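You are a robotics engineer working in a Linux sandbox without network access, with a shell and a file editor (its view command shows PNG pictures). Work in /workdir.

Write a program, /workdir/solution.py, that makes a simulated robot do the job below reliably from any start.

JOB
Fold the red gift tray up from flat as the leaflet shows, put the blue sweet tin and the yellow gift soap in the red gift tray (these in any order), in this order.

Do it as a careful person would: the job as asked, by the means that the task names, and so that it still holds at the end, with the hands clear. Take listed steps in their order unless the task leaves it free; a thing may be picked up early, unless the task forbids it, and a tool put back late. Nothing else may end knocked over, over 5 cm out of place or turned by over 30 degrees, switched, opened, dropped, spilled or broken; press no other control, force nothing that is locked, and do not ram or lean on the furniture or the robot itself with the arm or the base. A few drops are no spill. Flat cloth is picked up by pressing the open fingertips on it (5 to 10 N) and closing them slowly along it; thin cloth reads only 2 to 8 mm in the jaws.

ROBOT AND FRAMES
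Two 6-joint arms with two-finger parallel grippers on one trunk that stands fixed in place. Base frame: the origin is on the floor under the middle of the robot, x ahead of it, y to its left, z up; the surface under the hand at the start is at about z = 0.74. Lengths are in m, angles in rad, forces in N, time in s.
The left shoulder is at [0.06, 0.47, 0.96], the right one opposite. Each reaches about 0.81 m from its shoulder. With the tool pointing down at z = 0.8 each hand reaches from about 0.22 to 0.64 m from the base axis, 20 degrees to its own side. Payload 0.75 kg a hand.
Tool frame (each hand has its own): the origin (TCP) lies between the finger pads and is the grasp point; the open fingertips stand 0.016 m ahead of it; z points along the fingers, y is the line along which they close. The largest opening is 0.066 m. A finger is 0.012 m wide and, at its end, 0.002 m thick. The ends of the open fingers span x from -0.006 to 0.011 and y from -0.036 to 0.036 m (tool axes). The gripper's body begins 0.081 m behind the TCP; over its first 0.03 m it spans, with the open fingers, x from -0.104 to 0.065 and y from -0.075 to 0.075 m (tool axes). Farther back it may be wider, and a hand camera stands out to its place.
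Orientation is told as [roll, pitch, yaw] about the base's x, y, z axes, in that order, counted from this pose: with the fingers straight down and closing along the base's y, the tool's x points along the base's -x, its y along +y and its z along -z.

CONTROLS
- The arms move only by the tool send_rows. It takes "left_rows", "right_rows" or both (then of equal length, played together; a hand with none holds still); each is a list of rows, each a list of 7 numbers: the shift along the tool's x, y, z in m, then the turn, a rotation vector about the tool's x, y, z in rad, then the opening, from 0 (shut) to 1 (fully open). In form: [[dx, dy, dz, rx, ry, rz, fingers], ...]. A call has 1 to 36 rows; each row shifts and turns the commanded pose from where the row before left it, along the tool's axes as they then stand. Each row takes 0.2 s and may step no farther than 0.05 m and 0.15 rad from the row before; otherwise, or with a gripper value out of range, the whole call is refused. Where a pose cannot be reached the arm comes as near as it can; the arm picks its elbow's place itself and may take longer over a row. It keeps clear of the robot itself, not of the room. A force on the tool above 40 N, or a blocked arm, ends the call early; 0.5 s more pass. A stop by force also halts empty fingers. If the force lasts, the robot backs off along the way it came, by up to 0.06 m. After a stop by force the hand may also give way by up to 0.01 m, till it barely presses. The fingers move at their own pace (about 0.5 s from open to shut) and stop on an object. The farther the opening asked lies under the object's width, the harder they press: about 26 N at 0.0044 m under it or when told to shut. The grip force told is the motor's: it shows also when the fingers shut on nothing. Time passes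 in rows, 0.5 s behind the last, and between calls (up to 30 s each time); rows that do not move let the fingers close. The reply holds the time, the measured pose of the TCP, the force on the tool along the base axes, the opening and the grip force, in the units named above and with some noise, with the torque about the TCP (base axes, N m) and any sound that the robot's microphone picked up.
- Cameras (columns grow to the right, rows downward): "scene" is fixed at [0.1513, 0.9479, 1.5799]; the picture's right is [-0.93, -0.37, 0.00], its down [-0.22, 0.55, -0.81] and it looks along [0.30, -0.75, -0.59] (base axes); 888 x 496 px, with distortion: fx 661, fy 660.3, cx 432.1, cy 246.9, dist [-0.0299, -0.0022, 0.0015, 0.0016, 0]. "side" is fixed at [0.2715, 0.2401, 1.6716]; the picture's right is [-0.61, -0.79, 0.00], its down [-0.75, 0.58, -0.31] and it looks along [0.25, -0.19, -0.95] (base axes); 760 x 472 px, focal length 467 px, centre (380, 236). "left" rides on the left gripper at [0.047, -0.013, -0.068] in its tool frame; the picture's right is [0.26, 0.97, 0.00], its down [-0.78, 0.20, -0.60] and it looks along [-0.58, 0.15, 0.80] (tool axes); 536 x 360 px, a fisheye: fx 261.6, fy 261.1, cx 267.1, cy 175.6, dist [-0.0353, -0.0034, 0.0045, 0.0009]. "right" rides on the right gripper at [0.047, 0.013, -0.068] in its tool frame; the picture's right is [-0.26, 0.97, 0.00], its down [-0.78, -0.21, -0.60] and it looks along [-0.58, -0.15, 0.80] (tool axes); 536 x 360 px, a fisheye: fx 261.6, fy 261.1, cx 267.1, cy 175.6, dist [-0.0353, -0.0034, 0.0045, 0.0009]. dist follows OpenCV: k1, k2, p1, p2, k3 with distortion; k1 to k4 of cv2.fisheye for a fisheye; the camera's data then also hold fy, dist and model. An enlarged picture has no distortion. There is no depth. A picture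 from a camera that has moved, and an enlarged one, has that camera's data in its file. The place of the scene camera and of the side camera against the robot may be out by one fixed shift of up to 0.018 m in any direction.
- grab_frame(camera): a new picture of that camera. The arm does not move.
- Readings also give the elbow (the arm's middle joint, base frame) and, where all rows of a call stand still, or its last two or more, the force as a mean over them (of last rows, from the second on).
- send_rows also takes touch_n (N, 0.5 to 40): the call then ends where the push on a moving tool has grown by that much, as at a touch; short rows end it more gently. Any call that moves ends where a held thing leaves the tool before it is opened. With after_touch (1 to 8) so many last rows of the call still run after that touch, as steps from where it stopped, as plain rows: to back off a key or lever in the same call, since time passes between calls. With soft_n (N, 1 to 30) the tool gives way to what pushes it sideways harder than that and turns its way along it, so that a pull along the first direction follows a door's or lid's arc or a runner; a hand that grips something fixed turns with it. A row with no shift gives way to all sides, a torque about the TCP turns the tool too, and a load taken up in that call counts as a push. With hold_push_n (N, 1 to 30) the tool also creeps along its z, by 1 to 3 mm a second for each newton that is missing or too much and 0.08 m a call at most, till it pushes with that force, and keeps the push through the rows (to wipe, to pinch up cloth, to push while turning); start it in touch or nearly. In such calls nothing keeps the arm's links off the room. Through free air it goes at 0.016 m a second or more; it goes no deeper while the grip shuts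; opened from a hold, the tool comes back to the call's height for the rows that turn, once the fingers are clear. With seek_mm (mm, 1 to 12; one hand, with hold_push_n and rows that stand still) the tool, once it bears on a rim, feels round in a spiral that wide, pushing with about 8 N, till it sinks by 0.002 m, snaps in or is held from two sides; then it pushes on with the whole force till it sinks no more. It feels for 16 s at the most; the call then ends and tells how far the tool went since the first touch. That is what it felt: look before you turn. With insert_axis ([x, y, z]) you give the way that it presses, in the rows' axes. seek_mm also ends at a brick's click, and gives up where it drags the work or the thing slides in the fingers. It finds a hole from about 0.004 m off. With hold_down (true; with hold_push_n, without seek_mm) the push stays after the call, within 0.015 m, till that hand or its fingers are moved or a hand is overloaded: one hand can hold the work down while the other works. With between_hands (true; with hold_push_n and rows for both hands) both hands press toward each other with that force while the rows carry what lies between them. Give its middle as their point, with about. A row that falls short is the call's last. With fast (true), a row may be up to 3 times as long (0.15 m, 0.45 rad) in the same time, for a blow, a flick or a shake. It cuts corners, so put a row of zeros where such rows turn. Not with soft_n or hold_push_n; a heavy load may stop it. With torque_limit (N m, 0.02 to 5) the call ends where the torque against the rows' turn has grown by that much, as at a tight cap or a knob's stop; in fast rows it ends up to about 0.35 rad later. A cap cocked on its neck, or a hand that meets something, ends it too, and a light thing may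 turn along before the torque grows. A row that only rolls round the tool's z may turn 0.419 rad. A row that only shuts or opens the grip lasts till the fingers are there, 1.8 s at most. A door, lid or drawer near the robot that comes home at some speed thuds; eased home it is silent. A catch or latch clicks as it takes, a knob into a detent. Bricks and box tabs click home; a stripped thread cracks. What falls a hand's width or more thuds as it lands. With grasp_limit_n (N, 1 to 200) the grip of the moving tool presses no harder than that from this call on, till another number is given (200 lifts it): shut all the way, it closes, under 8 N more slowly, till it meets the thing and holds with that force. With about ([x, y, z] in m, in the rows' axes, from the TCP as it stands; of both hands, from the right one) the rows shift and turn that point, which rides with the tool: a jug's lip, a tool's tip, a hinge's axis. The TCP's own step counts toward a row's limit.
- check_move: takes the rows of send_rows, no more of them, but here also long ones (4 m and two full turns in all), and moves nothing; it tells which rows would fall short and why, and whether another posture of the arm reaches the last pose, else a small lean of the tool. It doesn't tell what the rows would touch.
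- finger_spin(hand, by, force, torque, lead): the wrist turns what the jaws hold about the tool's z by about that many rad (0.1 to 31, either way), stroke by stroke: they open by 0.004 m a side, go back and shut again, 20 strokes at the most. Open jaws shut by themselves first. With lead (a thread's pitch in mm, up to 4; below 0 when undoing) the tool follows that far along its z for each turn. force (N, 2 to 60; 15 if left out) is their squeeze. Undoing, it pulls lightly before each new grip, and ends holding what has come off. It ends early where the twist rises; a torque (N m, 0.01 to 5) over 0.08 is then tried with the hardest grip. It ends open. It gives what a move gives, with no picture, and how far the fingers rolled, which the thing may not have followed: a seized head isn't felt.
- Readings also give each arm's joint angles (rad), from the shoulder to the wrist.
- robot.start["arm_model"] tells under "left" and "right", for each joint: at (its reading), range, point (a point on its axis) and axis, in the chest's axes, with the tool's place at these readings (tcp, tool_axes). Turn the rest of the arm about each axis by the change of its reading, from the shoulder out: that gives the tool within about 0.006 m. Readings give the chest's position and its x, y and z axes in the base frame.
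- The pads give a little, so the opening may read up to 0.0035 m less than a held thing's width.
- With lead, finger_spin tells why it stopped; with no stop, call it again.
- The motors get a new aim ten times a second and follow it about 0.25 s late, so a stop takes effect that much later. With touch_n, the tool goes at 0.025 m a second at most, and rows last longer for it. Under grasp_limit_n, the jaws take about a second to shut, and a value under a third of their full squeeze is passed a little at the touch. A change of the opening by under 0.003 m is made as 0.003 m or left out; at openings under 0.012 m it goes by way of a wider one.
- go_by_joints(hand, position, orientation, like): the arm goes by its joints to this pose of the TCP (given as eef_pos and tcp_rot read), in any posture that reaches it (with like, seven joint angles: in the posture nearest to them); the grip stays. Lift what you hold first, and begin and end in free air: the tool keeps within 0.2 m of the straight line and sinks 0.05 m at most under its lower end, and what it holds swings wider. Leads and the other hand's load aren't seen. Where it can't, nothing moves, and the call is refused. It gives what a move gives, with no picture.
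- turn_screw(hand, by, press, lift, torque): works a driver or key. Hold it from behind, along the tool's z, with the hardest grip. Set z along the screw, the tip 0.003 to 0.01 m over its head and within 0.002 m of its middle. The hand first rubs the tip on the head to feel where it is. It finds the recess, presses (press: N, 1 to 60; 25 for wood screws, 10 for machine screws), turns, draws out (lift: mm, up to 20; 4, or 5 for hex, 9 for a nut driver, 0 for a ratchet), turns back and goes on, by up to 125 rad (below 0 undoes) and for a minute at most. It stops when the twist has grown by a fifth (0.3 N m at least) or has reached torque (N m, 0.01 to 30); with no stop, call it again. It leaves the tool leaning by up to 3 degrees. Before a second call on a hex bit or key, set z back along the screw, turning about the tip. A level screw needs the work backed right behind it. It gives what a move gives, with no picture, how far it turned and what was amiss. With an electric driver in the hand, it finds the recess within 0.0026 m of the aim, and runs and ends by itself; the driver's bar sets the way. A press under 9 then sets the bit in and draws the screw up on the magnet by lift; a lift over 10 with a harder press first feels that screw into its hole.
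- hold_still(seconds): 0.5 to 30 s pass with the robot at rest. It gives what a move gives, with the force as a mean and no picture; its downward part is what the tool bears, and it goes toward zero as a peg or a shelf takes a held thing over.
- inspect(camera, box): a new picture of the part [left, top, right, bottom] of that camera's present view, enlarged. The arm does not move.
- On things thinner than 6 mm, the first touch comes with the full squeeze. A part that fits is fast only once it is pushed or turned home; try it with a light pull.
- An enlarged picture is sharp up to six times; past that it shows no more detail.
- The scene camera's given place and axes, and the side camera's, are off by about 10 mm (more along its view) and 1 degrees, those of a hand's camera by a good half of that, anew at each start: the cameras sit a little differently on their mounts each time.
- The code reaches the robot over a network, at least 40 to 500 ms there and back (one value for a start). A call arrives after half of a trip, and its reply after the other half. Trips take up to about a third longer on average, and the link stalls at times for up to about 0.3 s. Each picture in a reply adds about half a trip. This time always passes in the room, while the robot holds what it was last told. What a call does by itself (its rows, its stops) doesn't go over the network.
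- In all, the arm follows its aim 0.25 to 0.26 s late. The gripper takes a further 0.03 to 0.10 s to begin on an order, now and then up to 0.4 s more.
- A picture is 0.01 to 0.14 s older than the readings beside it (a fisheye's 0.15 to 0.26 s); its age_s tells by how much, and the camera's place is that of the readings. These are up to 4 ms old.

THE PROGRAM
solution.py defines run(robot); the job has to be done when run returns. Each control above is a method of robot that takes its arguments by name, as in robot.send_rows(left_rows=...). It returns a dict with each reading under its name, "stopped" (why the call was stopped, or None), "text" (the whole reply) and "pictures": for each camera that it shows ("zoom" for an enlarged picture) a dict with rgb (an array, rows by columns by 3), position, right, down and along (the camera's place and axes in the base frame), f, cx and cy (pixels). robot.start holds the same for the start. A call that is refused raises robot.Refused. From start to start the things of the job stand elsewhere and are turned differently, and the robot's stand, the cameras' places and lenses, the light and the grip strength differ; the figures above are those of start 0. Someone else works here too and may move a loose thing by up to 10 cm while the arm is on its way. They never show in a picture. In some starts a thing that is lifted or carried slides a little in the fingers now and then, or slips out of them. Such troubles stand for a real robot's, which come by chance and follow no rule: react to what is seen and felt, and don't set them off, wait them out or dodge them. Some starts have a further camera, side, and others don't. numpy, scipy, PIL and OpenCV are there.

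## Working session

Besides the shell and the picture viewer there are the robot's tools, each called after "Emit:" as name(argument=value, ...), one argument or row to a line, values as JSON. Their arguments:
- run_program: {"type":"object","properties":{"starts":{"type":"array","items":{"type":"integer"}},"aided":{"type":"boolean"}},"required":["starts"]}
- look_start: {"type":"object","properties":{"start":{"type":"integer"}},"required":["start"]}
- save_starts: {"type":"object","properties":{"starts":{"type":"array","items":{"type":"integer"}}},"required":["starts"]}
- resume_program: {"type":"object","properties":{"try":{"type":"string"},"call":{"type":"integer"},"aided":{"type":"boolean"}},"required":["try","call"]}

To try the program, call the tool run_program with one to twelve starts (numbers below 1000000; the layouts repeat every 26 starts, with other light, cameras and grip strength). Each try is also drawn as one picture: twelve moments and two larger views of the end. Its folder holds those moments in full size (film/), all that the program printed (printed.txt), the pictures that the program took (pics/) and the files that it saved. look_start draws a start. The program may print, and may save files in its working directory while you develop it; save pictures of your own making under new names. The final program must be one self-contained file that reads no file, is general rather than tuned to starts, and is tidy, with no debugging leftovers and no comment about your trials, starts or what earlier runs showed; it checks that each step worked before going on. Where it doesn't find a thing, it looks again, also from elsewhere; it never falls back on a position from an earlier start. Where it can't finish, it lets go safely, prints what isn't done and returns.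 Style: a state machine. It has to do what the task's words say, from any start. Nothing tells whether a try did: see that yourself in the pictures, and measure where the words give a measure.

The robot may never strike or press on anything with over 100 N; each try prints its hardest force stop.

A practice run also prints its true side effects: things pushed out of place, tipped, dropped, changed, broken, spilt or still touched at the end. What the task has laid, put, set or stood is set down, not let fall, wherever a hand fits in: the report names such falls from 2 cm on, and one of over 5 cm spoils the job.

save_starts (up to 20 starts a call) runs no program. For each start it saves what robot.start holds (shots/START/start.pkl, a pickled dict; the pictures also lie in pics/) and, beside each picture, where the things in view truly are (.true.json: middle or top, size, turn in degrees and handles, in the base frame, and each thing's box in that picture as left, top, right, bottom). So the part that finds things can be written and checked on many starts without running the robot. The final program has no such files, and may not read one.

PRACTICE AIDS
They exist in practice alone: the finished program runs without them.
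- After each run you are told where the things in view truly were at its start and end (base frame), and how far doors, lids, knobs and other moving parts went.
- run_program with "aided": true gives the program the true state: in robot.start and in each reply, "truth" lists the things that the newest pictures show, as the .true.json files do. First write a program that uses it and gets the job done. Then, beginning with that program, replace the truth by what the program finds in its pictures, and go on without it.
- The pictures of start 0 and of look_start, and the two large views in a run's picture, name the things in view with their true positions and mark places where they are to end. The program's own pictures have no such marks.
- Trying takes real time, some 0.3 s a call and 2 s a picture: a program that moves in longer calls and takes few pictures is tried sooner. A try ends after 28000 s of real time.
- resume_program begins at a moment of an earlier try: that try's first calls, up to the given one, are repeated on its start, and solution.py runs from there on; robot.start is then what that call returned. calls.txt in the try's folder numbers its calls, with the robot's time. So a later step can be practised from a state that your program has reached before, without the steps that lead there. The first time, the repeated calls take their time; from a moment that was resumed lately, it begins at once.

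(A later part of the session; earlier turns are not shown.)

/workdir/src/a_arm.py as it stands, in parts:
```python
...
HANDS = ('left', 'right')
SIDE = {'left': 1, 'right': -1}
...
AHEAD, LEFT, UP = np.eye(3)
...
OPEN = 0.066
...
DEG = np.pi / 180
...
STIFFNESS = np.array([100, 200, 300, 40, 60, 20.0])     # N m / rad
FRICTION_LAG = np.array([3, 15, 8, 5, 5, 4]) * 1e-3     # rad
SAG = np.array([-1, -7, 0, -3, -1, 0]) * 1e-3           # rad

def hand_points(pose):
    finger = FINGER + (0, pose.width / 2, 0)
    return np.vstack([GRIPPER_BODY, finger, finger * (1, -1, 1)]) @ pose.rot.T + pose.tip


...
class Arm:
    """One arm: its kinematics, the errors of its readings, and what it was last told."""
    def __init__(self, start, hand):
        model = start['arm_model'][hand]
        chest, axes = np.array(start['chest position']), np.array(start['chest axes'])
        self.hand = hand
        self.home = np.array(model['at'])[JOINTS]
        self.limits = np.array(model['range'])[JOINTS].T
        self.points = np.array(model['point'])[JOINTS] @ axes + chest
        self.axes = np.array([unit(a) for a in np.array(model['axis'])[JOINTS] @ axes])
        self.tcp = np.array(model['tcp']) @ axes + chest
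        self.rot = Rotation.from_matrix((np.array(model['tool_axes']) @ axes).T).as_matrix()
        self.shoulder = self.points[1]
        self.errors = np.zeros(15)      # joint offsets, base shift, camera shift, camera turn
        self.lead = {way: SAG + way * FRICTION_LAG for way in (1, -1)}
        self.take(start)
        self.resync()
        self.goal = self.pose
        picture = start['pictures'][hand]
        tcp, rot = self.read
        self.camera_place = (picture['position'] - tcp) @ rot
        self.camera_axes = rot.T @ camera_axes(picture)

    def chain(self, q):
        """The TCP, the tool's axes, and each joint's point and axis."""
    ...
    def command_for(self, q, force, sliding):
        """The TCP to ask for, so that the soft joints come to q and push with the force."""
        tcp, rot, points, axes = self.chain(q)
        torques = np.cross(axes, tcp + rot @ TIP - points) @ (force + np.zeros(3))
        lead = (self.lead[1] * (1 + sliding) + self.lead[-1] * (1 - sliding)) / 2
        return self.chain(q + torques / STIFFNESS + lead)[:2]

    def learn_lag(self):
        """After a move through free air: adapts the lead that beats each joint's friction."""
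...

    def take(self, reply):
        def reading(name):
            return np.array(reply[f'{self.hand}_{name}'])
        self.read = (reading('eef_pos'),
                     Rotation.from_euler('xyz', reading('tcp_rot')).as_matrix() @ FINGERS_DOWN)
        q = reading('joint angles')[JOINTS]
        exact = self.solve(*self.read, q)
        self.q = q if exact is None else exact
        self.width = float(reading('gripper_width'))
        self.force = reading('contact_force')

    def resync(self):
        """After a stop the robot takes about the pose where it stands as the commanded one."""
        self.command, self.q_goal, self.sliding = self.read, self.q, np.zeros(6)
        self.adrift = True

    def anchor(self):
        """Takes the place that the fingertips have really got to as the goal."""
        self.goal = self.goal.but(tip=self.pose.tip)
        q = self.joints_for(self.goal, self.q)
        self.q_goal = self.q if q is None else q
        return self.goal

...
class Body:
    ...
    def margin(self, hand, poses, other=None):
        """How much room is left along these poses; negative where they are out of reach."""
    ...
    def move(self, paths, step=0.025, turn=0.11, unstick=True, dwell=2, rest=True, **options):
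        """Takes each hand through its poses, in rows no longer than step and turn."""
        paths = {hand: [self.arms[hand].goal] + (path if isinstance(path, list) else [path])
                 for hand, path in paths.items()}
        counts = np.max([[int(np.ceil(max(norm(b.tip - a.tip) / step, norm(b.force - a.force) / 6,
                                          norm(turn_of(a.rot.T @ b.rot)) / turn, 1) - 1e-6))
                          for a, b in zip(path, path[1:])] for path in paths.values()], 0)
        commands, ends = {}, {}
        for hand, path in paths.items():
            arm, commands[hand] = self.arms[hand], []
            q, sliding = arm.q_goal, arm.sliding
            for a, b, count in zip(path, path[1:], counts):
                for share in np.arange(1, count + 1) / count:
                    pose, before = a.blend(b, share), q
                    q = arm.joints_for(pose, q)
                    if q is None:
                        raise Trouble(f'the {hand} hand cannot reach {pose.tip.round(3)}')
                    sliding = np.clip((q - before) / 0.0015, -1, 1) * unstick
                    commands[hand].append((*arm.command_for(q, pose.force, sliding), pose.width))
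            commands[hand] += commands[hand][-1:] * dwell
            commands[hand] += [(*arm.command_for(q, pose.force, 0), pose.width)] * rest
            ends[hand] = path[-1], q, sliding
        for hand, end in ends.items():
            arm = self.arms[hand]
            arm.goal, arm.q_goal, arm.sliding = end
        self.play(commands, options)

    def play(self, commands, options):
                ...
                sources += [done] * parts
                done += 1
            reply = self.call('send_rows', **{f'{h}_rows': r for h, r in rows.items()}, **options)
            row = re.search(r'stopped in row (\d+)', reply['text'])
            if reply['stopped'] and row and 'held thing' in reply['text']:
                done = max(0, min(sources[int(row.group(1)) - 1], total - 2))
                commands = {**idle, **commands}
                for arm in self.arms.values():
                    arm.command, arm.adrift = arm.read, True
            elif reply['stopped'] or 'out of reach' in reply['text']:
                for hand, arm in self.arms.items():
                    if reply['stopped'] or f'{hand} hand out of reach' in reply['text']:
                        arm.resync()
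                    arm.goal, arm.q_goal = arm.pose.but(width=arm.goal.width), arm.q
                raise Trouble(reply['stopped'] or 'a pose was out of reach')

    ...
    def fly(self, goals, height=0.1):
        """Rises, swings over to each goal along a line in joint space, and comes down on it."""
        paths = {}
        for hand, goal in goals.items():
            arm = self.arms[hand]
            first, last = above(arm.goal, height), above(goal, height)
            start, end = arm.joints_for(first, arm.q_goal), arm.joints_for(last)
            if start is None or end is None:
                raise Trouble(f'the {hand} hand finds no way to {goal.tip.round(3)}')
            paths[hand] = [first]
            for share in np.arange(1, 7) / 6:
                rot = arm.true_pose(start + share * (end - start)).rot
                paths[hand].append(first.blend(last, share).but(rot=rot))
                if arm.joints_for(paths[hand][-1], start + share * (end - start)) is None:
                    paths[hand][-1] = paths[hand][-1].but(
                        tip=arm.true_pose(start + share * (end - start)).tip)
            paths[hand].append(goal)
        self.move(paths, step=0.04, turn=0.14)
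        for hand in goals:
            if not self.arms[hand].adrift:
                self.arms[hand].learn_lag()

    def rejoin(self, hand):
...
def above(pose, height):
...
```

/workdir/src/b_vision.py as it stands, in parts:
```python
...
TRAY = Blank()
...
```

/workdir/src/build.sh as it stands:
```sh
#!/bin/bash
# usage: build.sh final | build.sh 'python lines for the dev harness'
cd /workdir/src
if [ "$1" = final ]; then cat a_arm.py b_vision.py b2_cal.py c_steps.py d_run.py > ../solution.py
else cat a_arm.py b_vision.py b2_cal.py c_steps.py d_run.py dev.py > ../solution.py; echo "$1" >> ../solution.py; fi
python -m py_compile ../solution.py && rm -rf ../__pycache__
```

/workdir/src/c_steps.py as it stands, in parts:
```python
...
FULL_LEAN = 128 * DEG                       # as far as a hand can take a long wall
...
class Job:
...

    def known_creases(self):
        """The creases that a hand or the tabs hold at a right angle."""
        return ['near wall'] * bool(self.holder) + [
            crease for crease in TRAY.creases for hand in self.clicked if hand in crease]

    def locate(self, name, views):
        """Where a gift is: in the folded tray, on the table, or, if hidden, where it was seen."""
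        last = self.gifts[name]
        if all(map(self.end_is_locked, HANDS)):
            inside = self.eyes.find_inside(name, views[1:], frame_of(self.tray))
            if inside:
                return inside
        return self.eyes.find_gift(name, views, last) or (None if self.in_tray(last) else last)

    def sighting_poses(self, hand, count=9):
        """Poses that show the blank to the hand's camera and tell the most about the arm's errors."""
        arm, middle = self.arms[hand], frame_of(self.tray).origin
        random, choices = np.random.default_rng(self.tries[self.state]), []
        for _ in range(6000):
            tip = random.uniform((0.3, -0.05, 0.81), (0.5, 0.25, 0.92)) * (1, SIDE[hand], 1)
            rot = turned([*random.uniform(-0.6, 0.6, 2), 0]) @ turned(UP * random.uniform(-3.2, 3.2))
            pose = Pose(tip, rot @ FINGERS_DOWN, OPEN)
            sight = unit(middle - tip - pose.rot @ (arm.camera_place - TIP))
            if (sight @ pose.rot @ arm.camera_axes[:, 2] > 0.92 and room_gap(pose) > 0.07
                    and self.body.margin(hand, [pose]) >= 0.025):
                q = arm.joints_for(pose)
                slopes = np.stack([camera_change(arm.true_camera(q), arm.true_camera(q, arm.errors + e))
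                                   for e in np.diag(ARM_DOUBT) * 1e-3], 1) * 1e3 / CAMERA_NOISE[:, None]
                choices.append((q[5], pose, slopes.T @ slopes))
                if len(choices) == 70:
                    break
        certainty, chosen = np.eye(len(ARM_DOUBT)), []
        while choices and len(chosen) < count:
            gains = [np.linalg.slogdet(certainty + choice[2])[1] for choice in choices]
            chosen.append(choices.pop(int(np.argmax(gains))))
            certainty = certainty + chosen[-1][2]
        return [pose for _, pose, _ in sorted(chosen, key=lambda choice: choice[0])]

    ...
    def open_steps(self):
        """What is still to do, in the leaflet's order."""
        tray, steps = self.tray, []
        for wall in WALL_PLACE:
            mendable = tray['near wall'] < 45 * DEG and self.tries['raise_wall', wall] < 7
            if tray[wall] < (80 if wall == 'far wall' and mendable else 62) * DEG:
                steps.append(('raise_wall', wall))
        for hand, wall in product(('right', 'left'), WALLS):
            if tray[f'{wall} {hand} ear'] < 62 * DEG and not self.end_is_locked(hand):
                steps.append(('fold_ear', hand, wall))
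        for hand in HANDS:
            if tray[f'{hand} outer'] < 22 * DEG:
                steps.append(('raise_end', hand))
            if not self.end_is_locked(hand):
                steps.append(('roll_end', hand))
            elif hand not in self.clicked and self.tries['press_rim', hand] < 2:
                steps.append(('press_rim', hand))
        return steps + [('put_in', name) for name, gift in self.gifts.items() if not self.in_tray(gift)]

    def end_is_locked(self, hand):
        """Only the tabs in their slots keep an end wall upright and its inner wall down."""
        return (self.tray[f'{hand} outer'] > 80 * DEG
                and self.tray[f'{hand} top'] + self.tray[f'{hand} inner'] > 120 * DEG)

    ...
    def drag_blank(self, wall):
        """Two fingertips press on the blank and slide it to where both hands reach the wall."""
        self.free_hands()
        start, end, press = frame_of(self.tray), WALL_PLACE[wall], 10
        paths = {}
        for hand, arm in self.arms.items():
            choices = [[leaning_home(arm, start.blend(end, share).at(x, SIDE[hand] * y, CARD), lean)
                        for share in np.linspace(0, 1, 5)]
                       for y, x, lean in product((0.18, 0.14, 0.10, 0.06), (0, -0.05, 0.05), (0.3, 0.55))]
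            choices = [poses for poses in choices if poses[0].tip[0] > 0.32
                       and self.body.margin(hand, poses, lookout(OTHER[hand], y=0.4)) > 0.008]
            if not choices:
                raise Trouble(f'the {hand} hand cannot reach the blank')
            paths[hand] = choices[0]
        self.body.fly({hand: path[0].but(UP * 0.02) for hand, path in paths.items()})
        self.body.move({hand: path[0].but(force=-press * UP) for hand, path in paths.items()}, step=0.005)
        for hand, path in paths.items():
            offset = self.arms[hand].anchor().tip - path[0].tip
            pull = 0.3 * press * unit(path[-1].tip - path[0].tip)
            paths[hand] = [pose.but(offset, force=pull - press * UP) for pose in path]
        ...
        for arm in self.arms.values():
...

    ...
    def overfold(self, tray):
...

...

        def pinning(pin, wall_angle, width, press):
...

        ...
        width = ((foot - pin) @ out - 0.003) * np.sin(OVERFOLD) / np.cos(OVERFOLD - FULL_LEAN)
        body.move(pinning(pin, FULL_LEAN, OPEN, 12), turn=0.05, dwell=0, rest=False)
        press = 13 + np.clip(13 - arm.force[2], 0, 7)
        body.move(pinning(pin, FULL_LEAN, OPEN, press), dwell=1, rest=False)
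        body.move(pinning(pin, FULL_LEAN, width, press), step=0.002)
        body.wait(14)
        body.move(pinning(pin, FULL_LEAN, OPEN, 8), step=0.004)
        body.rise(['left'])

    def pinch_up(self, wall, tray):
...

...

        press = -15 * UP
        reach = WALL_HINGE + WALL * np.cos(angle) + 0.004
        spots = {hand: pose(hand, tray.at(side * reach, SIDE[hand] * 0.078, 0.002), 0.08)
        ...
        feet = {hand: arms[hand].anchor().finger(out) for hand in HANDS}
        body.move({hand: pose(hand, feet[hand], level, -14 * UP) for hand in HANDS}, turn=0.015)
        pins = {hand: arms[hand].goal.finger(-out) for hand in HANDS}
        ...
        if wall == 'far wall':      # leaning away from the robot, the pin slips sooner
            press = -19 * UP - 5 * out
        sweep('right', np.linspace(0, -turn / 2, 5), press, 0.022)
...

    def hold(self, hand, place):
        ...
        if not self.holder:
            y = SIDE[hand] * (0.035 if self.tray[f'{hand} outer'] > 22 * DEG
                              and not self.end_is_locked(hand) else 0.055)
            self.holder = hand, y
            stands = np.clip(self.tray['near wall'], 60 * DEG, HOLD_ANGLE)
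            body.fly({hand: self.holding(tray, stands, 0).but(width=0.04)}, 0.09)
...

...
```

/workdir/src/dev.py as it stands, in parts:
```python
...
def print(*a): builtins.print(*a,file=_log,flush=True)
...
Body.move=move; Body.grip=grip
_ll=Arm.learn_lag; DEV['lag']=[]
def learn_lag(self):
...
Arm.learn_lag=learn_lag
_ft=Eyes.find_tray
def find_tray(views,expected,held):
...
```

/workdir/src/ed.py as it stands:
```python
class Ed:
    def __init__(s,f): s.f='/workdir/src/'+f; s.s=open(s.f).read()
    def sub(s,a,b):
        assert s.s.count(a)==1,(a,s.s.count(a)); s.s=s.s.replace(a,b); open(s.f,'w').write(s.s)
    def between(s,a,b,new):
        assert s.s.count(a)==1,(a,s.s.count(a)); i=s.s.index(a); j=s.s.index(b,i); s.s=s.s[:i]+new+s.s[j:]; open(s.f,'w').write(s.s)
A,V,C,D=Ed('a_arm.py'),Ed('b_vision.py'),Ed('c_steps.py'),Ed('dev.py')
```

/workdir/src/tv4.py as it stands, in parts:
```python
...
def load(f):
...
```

```bash
cd /workdir; cat > src/k7.py <<'E'
import pickle,glob,numpy as np,sys
np.set_printoptions(precision=0,suppress=True,linewidth=200)
for d in sorted(glob.glob('runs/'+sys.argv[1]+'*')):
    L=pickle.load(open(d+'/lag.pkl','rb'))
    for h in ('left','right'):
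        R=[r for r in L if r[1]==h]
        s=np.array([r[4] for r in R]); need=np.array([r[6]+r[2]-r[3] for r in R])*1000
        o=''
        for j in range(6):
            o+=' |'
            for w in (1,-1):
                v=need[s[:,j]==w,j]; o+=f' {np.median(v):4.0f}±{np.std(v):<2.0f}' if len(v) else '      -'
        e=np.array([r[7] for r in R if np.abs(r[4]).max()>0])*1000
        print(d[-2:],h[0],o,e.mean(0),e.std(0))
E
python src/k7.py 073; grep -hv '^  \.' runs/073*/log.txt | head
```

```text
10 l  |    4±2    -2±2  |   -4±4   -39±5  |    0±5   -13±4  |    3±5    -3±3  |    3±3    -5±4  |    4±3    -3±6  [-3.  4. -9.] [1. 1. 3.]
10 r  |    5±1    -2±2  |   -1±5   -40±5  |   -1±8   -18±6  |    7±4    -4±5  |    6±4    -1±5  |    3±5    -6±4  [-2. -5. -9.] [2. 1. 3.]
17 l  |    4±1    -2±2  |   -3±1   -40±4  |    0±3   -13±3  |    6±4    -3±5  |    2±3    -5±3  |    5±7    -5±5  [-3.  4. -9.] [1. 1. 3.]
17 r  |    4±1    -2±1  |   -1±2   -41±5  |   -0±4   -15±2  |    9±4    -2±4  |    4±2    -4±3  |    2±5    -6±5  [-3. -4. -9.] [1. 1. 3.]
t2 l  |    3±1    -1±1  |   -5±3   -36±5  |    3±3   -11±4  |    4±5    -1±4  |   -0±5    -7±3  |    3±6    -2±5  [-2.  4. -8.] [1. 1. 3.]
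t2 r  |    1±2    -3±1  |   -2±3   -44±4  |    1±7   -12±4  |   10±4    -3±5  |    2±3    -6±5  |   -2±6    -8±5  [-3. -4. -9.] [1. 1. 3.]
t8 l  |    3±2    -3±2  |   -1±3   -39±6  |    0±4   -13±4  |    6±5    -7±5  |    2±4    -7±4  |   10±5    -4±7  [-3.  4. -8.] [1. 1. 4.]
t8 r  |    4±1    -2±2  |   -3±3   -40±6  |   -1±3   -15±5  |    2±4    -3±4  |    5±3    -4±3  |    5±4    -0±4  [-3. -5. -9.] [1. 1. 3.]
[0 0s] STATE calibrate
The tray is folded, and the tin and the soap are in it.
[43 143s] END (468,2,27) 
[0 0s] STATE calibrate
The tray is folded, and the tin and the soap are in it.
[43 156s] END (392,-25,-26) 
[0 0s] STATE calibrate
The tray is folded, and the tin and the soap are in it.
[43 152s] END (494,-47,24) 
[0 0s] STATE calibrate
```

```bash
cd /workdir; ./lg 070_start4 233 257 | sed 's/ N[0-9]* F[0-9]* LN[0-9]* LF[0-9]* RN[0-9]* RF[0-9]*//' | cut -c1-130;  ./lg 070_start10 282 300 | sed 's/ N[0-9]* F[0-9]* LN[0-9]* LF[0-9]* RN[0-9]* RF[0-9]* Lo90 Lt8. Li9.//' | cut -c1-130; ./lg 070_start3 228 256 | cut -c1-200
```

```text
233 hold:1318 (392,12,0) Lo45 |r -72,-53,26 e1,0,-1 F-2,-1,3 w0.8
234 roll_end:1390 (392,12,1) Lo45 |r -73,-51,26 e1,0,-1 F6,8,12 w0.8
235 roll_end:1391 fly (392,12,1) Lo45 |l -1,227,40 e-2,-1,2 F-3,0,0 w65.7
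237 roll_end:1393 (392,11,1) Lo90 Lt104 Li32 |l 1,97,30 e1,-1,5 F-2,3,0 w25.3
238 roll_end:1395 (392,11,1) Lo90 Lt102 Li46 |l 2,97,19 e2,0,2 F-7,7,0 w28.7
 EXTRA 239 ['LOST']
240 roll_end:1398 (393,10,0) Lo89 Lt92 Li73 |l 0,103,20 e4,0,3 F-6,6,-1 w18.1
 EXTRA 241 ['LOST']
242 roll_end:1398 (393,9,0) Lo90 Lt74 Li103 |l 0,106,19 e4,-1,2 F4,-4,-1 w11.6
243 roll_end:1400 (393,9,0) Lo90 Lt74 Li102 |l -1,108,21 e3,-2,-1 F8,-8,-2 w11.8
244 roll_end:1401 grip (392,10,1) Lo90 Lt72 Li109 |l 1,107,21 e1,-2,-1 F8,-9,0 w5.7
245 roll_end:1402 grip (392,10,1) Lo90 Lt73 Li107 |l 1,107,21 e1,-2,-1 F5,-7,1 w6.4
246 roll_end:1405 (392,9,1) Lo90 Lt84 Li96 |l 3,107,15 e3,-3,6 F0,-1,4 w6.3
247 roll_end:1405 (392,9,1) Lo90 Lt85 Li95 |l 3,107,14 e3,-2,5 F2,-3,8 w6.3
248 roll_end:1406 (392,9,0 z2/2) Lo90 Lt86 Li95 |l 1,107,17 e0,0,3 F-8,7,0 w6.3
249 roll_end:1409 grip (392,9,0) Lo90 Lt85 Li94 |l 2,107,17 e1,0,3 F-2,1,0 w12.3
250 roll_end:1400 (392,9,0) Lo90 Lt85 Li94 |l 0,109,20 e2,-1,-2 F7,-7,-1 w12.3
251 roll_end:1401 grip (392,10,1) Lo90 Lt85 Li96 |l 1,106,20 e1,-2,-2 F1,-2,1 w5.7
252 roll_end:1402 grip (392,10,1) Lo90 Lt85 Li95 |l 0,107,20 e1,-2,-1 F-4,2,0 w6.2
253 roll_end:1405 (392,9,0) Lo90 Lt86 Li94 |l 1,106,17 e4,-3,8 F1,-2,5 w6.2
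 EXTRA 254 ['heard: click, click']
254 roll_end:1405 (392,9,0) Lo90 Lt87 Li93 |l 1,107,15 e3,-3,6 F0,0,10 w6.2
255 roll_end:1406 (392,9,0 z2/2) Lo90 Lt87 Li93 |l 1,106,17 e0,0,2 F-9,8,0 w6.2
256 roll_end:1410 let_go (393,8,0 z2/2) Lo90 Lt87 Li93 |l 1,107,17 e1,-1,3 F-8,8,0 w6.2
257 roll_end:1410 let_go (393,8,0 z2/1) Lo90 Lt87 Li93 |l 2,106,19 e2,-2,4 F-8,6,1 w30.1
282 hold:1318 (383,-14,0 z1/1) Ro46 |l -66,58,26 e1,3,-1 F0,-1,2 w1.0
283 roll_end:1390 (383,-14,0 z2/1) Ro46 |l -66,58,26 e1,3,-1 F2,-5,13 w1.0
284 roll_end:1391 fly (383,-14,0 z1/1) Ro46 |r 9,-220,43 e3,4,4 F-5,-1,2 w65.9
 EXTRA 286 ['LOST']
287 roll_end:1393 (383,-12,1) Ro90 Rt104 Ri29 |r 5,-93,31 e1,2,6 F0,1,2 w25.4
288 roll_end:1395 (383,-11,1) Ro90 Rt103 Ri48 |r 7,-95,21 e2,0,4 F1,0,1 w28.3
 EXTRA 289 ['LOST']
290 roll_end:1398 (382,-12,1) Ro89 Rt92 Ri73 |r 6,-98,19 e1,1,2 F-2,-1,-1 w17.9
291 roll_end:1398 (382,-12,1) Ro89 Rt84 Ri86 |r 6,-100,19 e1,2,1 F1,3,0 w13.4
 EXTRA 292 ['LOST']
293 roll_end:1400 (381,-13,0) Ro89 Rt79 Ri93 |r 8,-100,19 e0,3,-3 F4,6,-3 w12.3
294 roll_end:1401 grip (382,-13,0) Ro90 Rt74 Ri107 |r 8,-102,19 e1,1,-3 F4,6,0 w5.8
295 roll_end:1402 grip (382,-13,0) Ro90 Rt74 Ri106 |r 8,-102,19 e1,1,-2 F-3,-1,0 w6.2
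296 roll_end:1405 (384,-11,2) Ro90 Rt86 Ri94 |r 7,-102,18 e6,3,9 F1,-1,5 w6.2
 EXTRA 297 ['heard: click, click']
297 roll_end:1405 (384,-11,2) Ro90 Rt87 Ri93 |r 6,-103,16 e5,3,7 F2,2,9 w6.2
298 roll_end:1406 (384,-11,2 z3/2) Ro90 Rt87 Ri93 |r 6,-102,19 e-1,1,3 F-9,-9,1 w6.2
299 roll_end:1410 let_go (384,-10,2 z3/3) Ro90 Rt87 Ri93 |r 6,-103,19 e0,1,3 F-8,-8,0 w6.2
300 roll_end:1410 let_go (384,-10,2 z3/2) Ro90 Rt87 Ri92 |r 6,-103,19 e0,1,3 F-4,-4,1 w30.2
229 hold:1318 (395,25,1) N87 F80 LN89 LF88 RN88 RF87 |r -77,-55,25 e1,3,-1 F6,12,6 w0.7
[231 637s] SEEN (390,27,1) N89 F81 LN88 LF88 RN88 RF88 g289 0.84 TRUE (395,25,1) N87 F80 LN89 LF88 RN88 RF87
232 raise_end:1360 fly (395,24,1) N87 F80 LN89 LF88 RN88 RF87 |l -3,216,39 e1,-3,3 F-1,1,0 w65.7
233 raise_end:1362 (393,24,1 z17/14) N62 F80 LN89 LF88 RN88 RF87 |r -80,-55,59 e1,-4,-9 F1,1,-4 w0.7
234 raise_end:1363 creep (390,22,1 z18/14) N63 F80 LN89 LF88 RN88 RF87 |r -79,-55,61 e-1,-6,-17 F-2,-2,-6 w0.7
235 raise_end:1363 creep (389,23,1 z22/17) N60 F80 LN89 LF88 RN88 RF87 |r -78,-56,69 e-1,-6,-16 F-1,-1,-6 w0.7
236 raise_end:1364 (393,17,0 z22/16) N61 F80 LN89 LF88 RN88 RF87 |l 0,183,33 e5,8,-2 F2,9,-1 w66.0
237 raise_end:1365 (393,22,0) N89 F80 LN89 LF88 RN88 RF87 Lo10 Lt5 Li5 |r -76,-57,25 e-1,-6,-2 F-6,-9,18 w0.7
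238 raise_end:1366 (393,22,0) N89 F80 LN89 LF88 RN88 RF87 Lo82 Lt6 Li5 |l -5,91,105 e-1,-1,0 F6,-3,-1 w65.7
240 raise_end:1368 (393,23,0) N89 F80 LN89 LF88 RN88 RF87 Lo46 |l -11,208,109 e-5,-2,-1 F-4,-1,-1 w65.7
241 look:1042 park (393,23,0) N88 F80 LN89 LF88 RN88 RF87 Lo46 |l -93,227,187 e0,0,-3 F4,-3,-2 w65.7
[243 677s] SEEN (386,27,0) N89 F79 LN60 LF55 RN88 RF88 Lo48 g276 0.85 TRUE (393,23,0) N88 F80 LN89 LF88 RN88 RF87 Lo46
[243 677s] STATE fold_ear left near wall
244 hold:1318 (393,26,0) N88 F80 LN89 LF88 RN88 RF87 Lo46 |r -77,-56,25 e2,-3,-2 F-2,-4,4 w0.7
245 fold_ear:1341 fly (393,26,0) N88 F80 LN85 LF88 RN88 RF87 Lo37 |l -49,122,29 e-1,0,-1 F0,1,0 w41.3
246 fold_ear:1342 grip (391,28,1) N87 F80 LN62 LF88 RN88 RF87 Lo8 |l -46,121,29 e-1,0,0 F-1,2,1 w1.0
247 fold_ear:1345 (391,27,0) N88 F80 LN150 LF88 RN88 RF87 Lo22 |l -59,74,29 e0,2,0 F0,0,0 w1.0 GAP9
249 fold_ear:1347 (391,27,0) N88 F80 LN89 LF88 RN88 RF87 Lo22 |l -42,105,29 e-1,0,-1 F0,0,0 w1.0
250 fold_ear:1349 let_go (391,27,0) N88 F80 LN89 LF88 RN88 RF87 Lo22 |l -42,105,29 e-1,0,-1 F0,0,1 w1.0
251 fold_ear:1349 let_go (391,27,0) N88 F80 LN89 LF88 RN88 RF87 Lo22 |l -42,105,29 e0,0,-1 F2,-1,0 w28.1
252 fold_ear:1349 let_go (391,27,0) N88 F80 LN89 LF88 RN88 RF87 Lo22 |l -42,104,98 e0,-1,-2 F-1,1,-6 w28.1
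253 look:1042 park (391,27,0) N88 F80 LN89 LF88 RN88 RF87 Lo22 |l -92,222,188 e-1,-1,-2 F4,-4,-1 w66.0
[255 718s] SEEN (384,32,0) N89 F80 LN30 LF55 RN88 RF88 Lo24 g294 0.85 TRUE (391,27,0) N88 F80 LN89 LF88 RN88 RF87 Lo22
[255 718s] STATE fold_ear left near wall
256 hold:1318 (390,30,0) N88 F80 LN89 LF88 RN88 RF87 Lo22 |r -76,-57,26 e2,-3,-1 F-2,-4,6 w0.7
```

```bash
cd /workdir/src; cat > e.py <<'E'
from ed import *
A.between("FRICTION_LAG = ","def hand_points",'''FRICTION_LAG = np.array([3, 18, 7, 4, 4, 4]) * 1e-3     # rad
SAG = np.array([0, -21, -7, 1, -1, 0]) * 1e-3           # rad


''')
A.sub("        self.lead = {way: SAG + way * FRICTION_LAG for way in (1, -1)}\n","")
A.between("        lead = (self.lead[1]","    def take(",'''        return self.chain(q + torques / STIFFNESS + SAG + sliding * FRICTION_LAG)[:2]

''')
A.between("    def resync(self)","    def anchor",'''    def resync(self):
        """After a stop the robot holds the arm about where it stands."""
        self.command, self.adrift = self.command_for(self.q, 0.0, 0), True

''')
A.sub("""        self.resync()
        self.goal = self.pose
""","""        self.resync()
        self.goal, self.q_goal = self.pose, self.q
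""")
A.sub("""        self.read = (reading('eef_pos'),""","""        self.read = (reading('eef_pos'),""")
A.sub("            q, sliding = arm.q_goal, arm.sliding\n","            q, sliding = arm.q_goal, 0\n")
A.sub("""            ends[hand] = path[-1], q, sliding
        for hand, end in ends.items():
            arm = self.arms[hand]
            arm.goal, arm.q_goal, arm.sliding = end
""","""            ends[hand] = path[-1], q
        for hand, end in ends.items():
            self.arms[hand].goal, self.arms[hand].q_goal = end
""")
A.sub("""                    arm.command, arm.adrift = arm.read, True
""","""                    arm.resync()
""")
A.sub("""        for hand in goals:
            if not self.arms[hand].adrift:
                self.arms[hand].learn_lag()
""","")
C.sub("self.body.margin(hand, [pose]) >= 0.025","self.body.margin(hand, [pose, above(pose, 0.12)]) >= 0.025")
C.sub("WALL_PLACE[wall], 10\n","WALL_PLACE[wall], 12\n")
C.sub("        press = -15 * UP\n","        press = -17 * UP\n")
C.sub("level, -14 * UP)","level, -16 * UP)")
C.sub("press = -19 * UP - 5 * out","press = -20 * UP - 5 * out")
C.sub("""        press = 13 + np.clip(13 - arm.force[2], 0, 7)
        body.move(pinning(pin, FULL_LEAN, OPEN, press), dwell=1, rest=False)
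        body.move(pinning(pin, FULL_LEAN, width, press), step=0.002)
""","""        body.move(pinning(pin, FULL_LEAN, width, 16), step=0.002)
""")
C.sub("body.move(pinning(pin, FULL_LEAN, OPEN, 12), turn=0.05","body.move(pinning(pin, FULL_LEAN, OPEN, 16), turn=0.05")
C.sub("body.move(pinning(pin, FULL_LEAN, OPEN, 8), step=0.004)","body.move(pinning(pin, FULL_LEAN, OPEN, 12), step=0.004)")
A.sub("        self.force = reading('contact_force')\n","")
C.between("    def known_creases","    def locate",'''    def known_creases(self):
        """The creases that a hand or the tabs hold at a right angle, and ears behind a raised end."""
        return ['near wall'] * bool(self.holder) + [
            crease for crease, hand in product(TRAY.creases, HANDS) if hand in crease
            and (hand in self.clicked or crease.endswith('ear') and self.end_is_raised(hand))]

''')
C.sub("""            if tray[f'{wall} {hand} ear'] < 62 * DEG and not self.end_is_locked(hand):""","""            if tray[f'{wall} {hand} ear'] < 62 * DEG and not self.end_is_raised(hand):""")
C.sub("""            if tray[f'{hand} outer'] < 22 * DEG:
""","""            if not self.end_is_raised(hand):
""")
C.sub("""    def end_is_locked(self""","""    def end_is_raised(self, hand):
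        return self.tray[f'{hand} outer'] > 22 * DEG

    def end_is_locked(self""")
C.sub("""            y = SIDE[hand] * (0.035 if self.tray[f'{hand} outer'] > 22 * DEG
                              and not self.end_is_locked(hand) else 0.055)
            self.holder = hand, y
""","""            cramped = self.end_is_raised(hand) and not self.end_is_locked(hand)
            self.holder = hand, SIDE[hand] * (0.035 if cramped else 0.055)
""")
D.between("_ll=Arm.learn_lag","_ft=Eyes","")
E
python e.py; grep -n "sliding\|\.read\b" a_arm.py; ./build.sh "STOP=lambda j:DEV['t']>1600 or j.tries[j.state]>4 and j.state[0] not in('survey','drag_blank')"
```

```text
161:        tcp, rot = self.read
211:    def command_for(self, q, force, sliding):
215:        return self.chain(q + torques / STIFFNESS + SAG + sliding * FRICTION_LAG)[:2]
220:        self.read = (reading('eef_pos'),
223:        exact = self.solve(*self.read, q)
311:            q, sliding = arm.q_goal, 0
318:                    sliding = np.clip((q - before) / 0.0015, -1, 1) * unstick
319:                    commands[hand].append((*arm.command_for(q, pose.force, sliding), pose.width))
```

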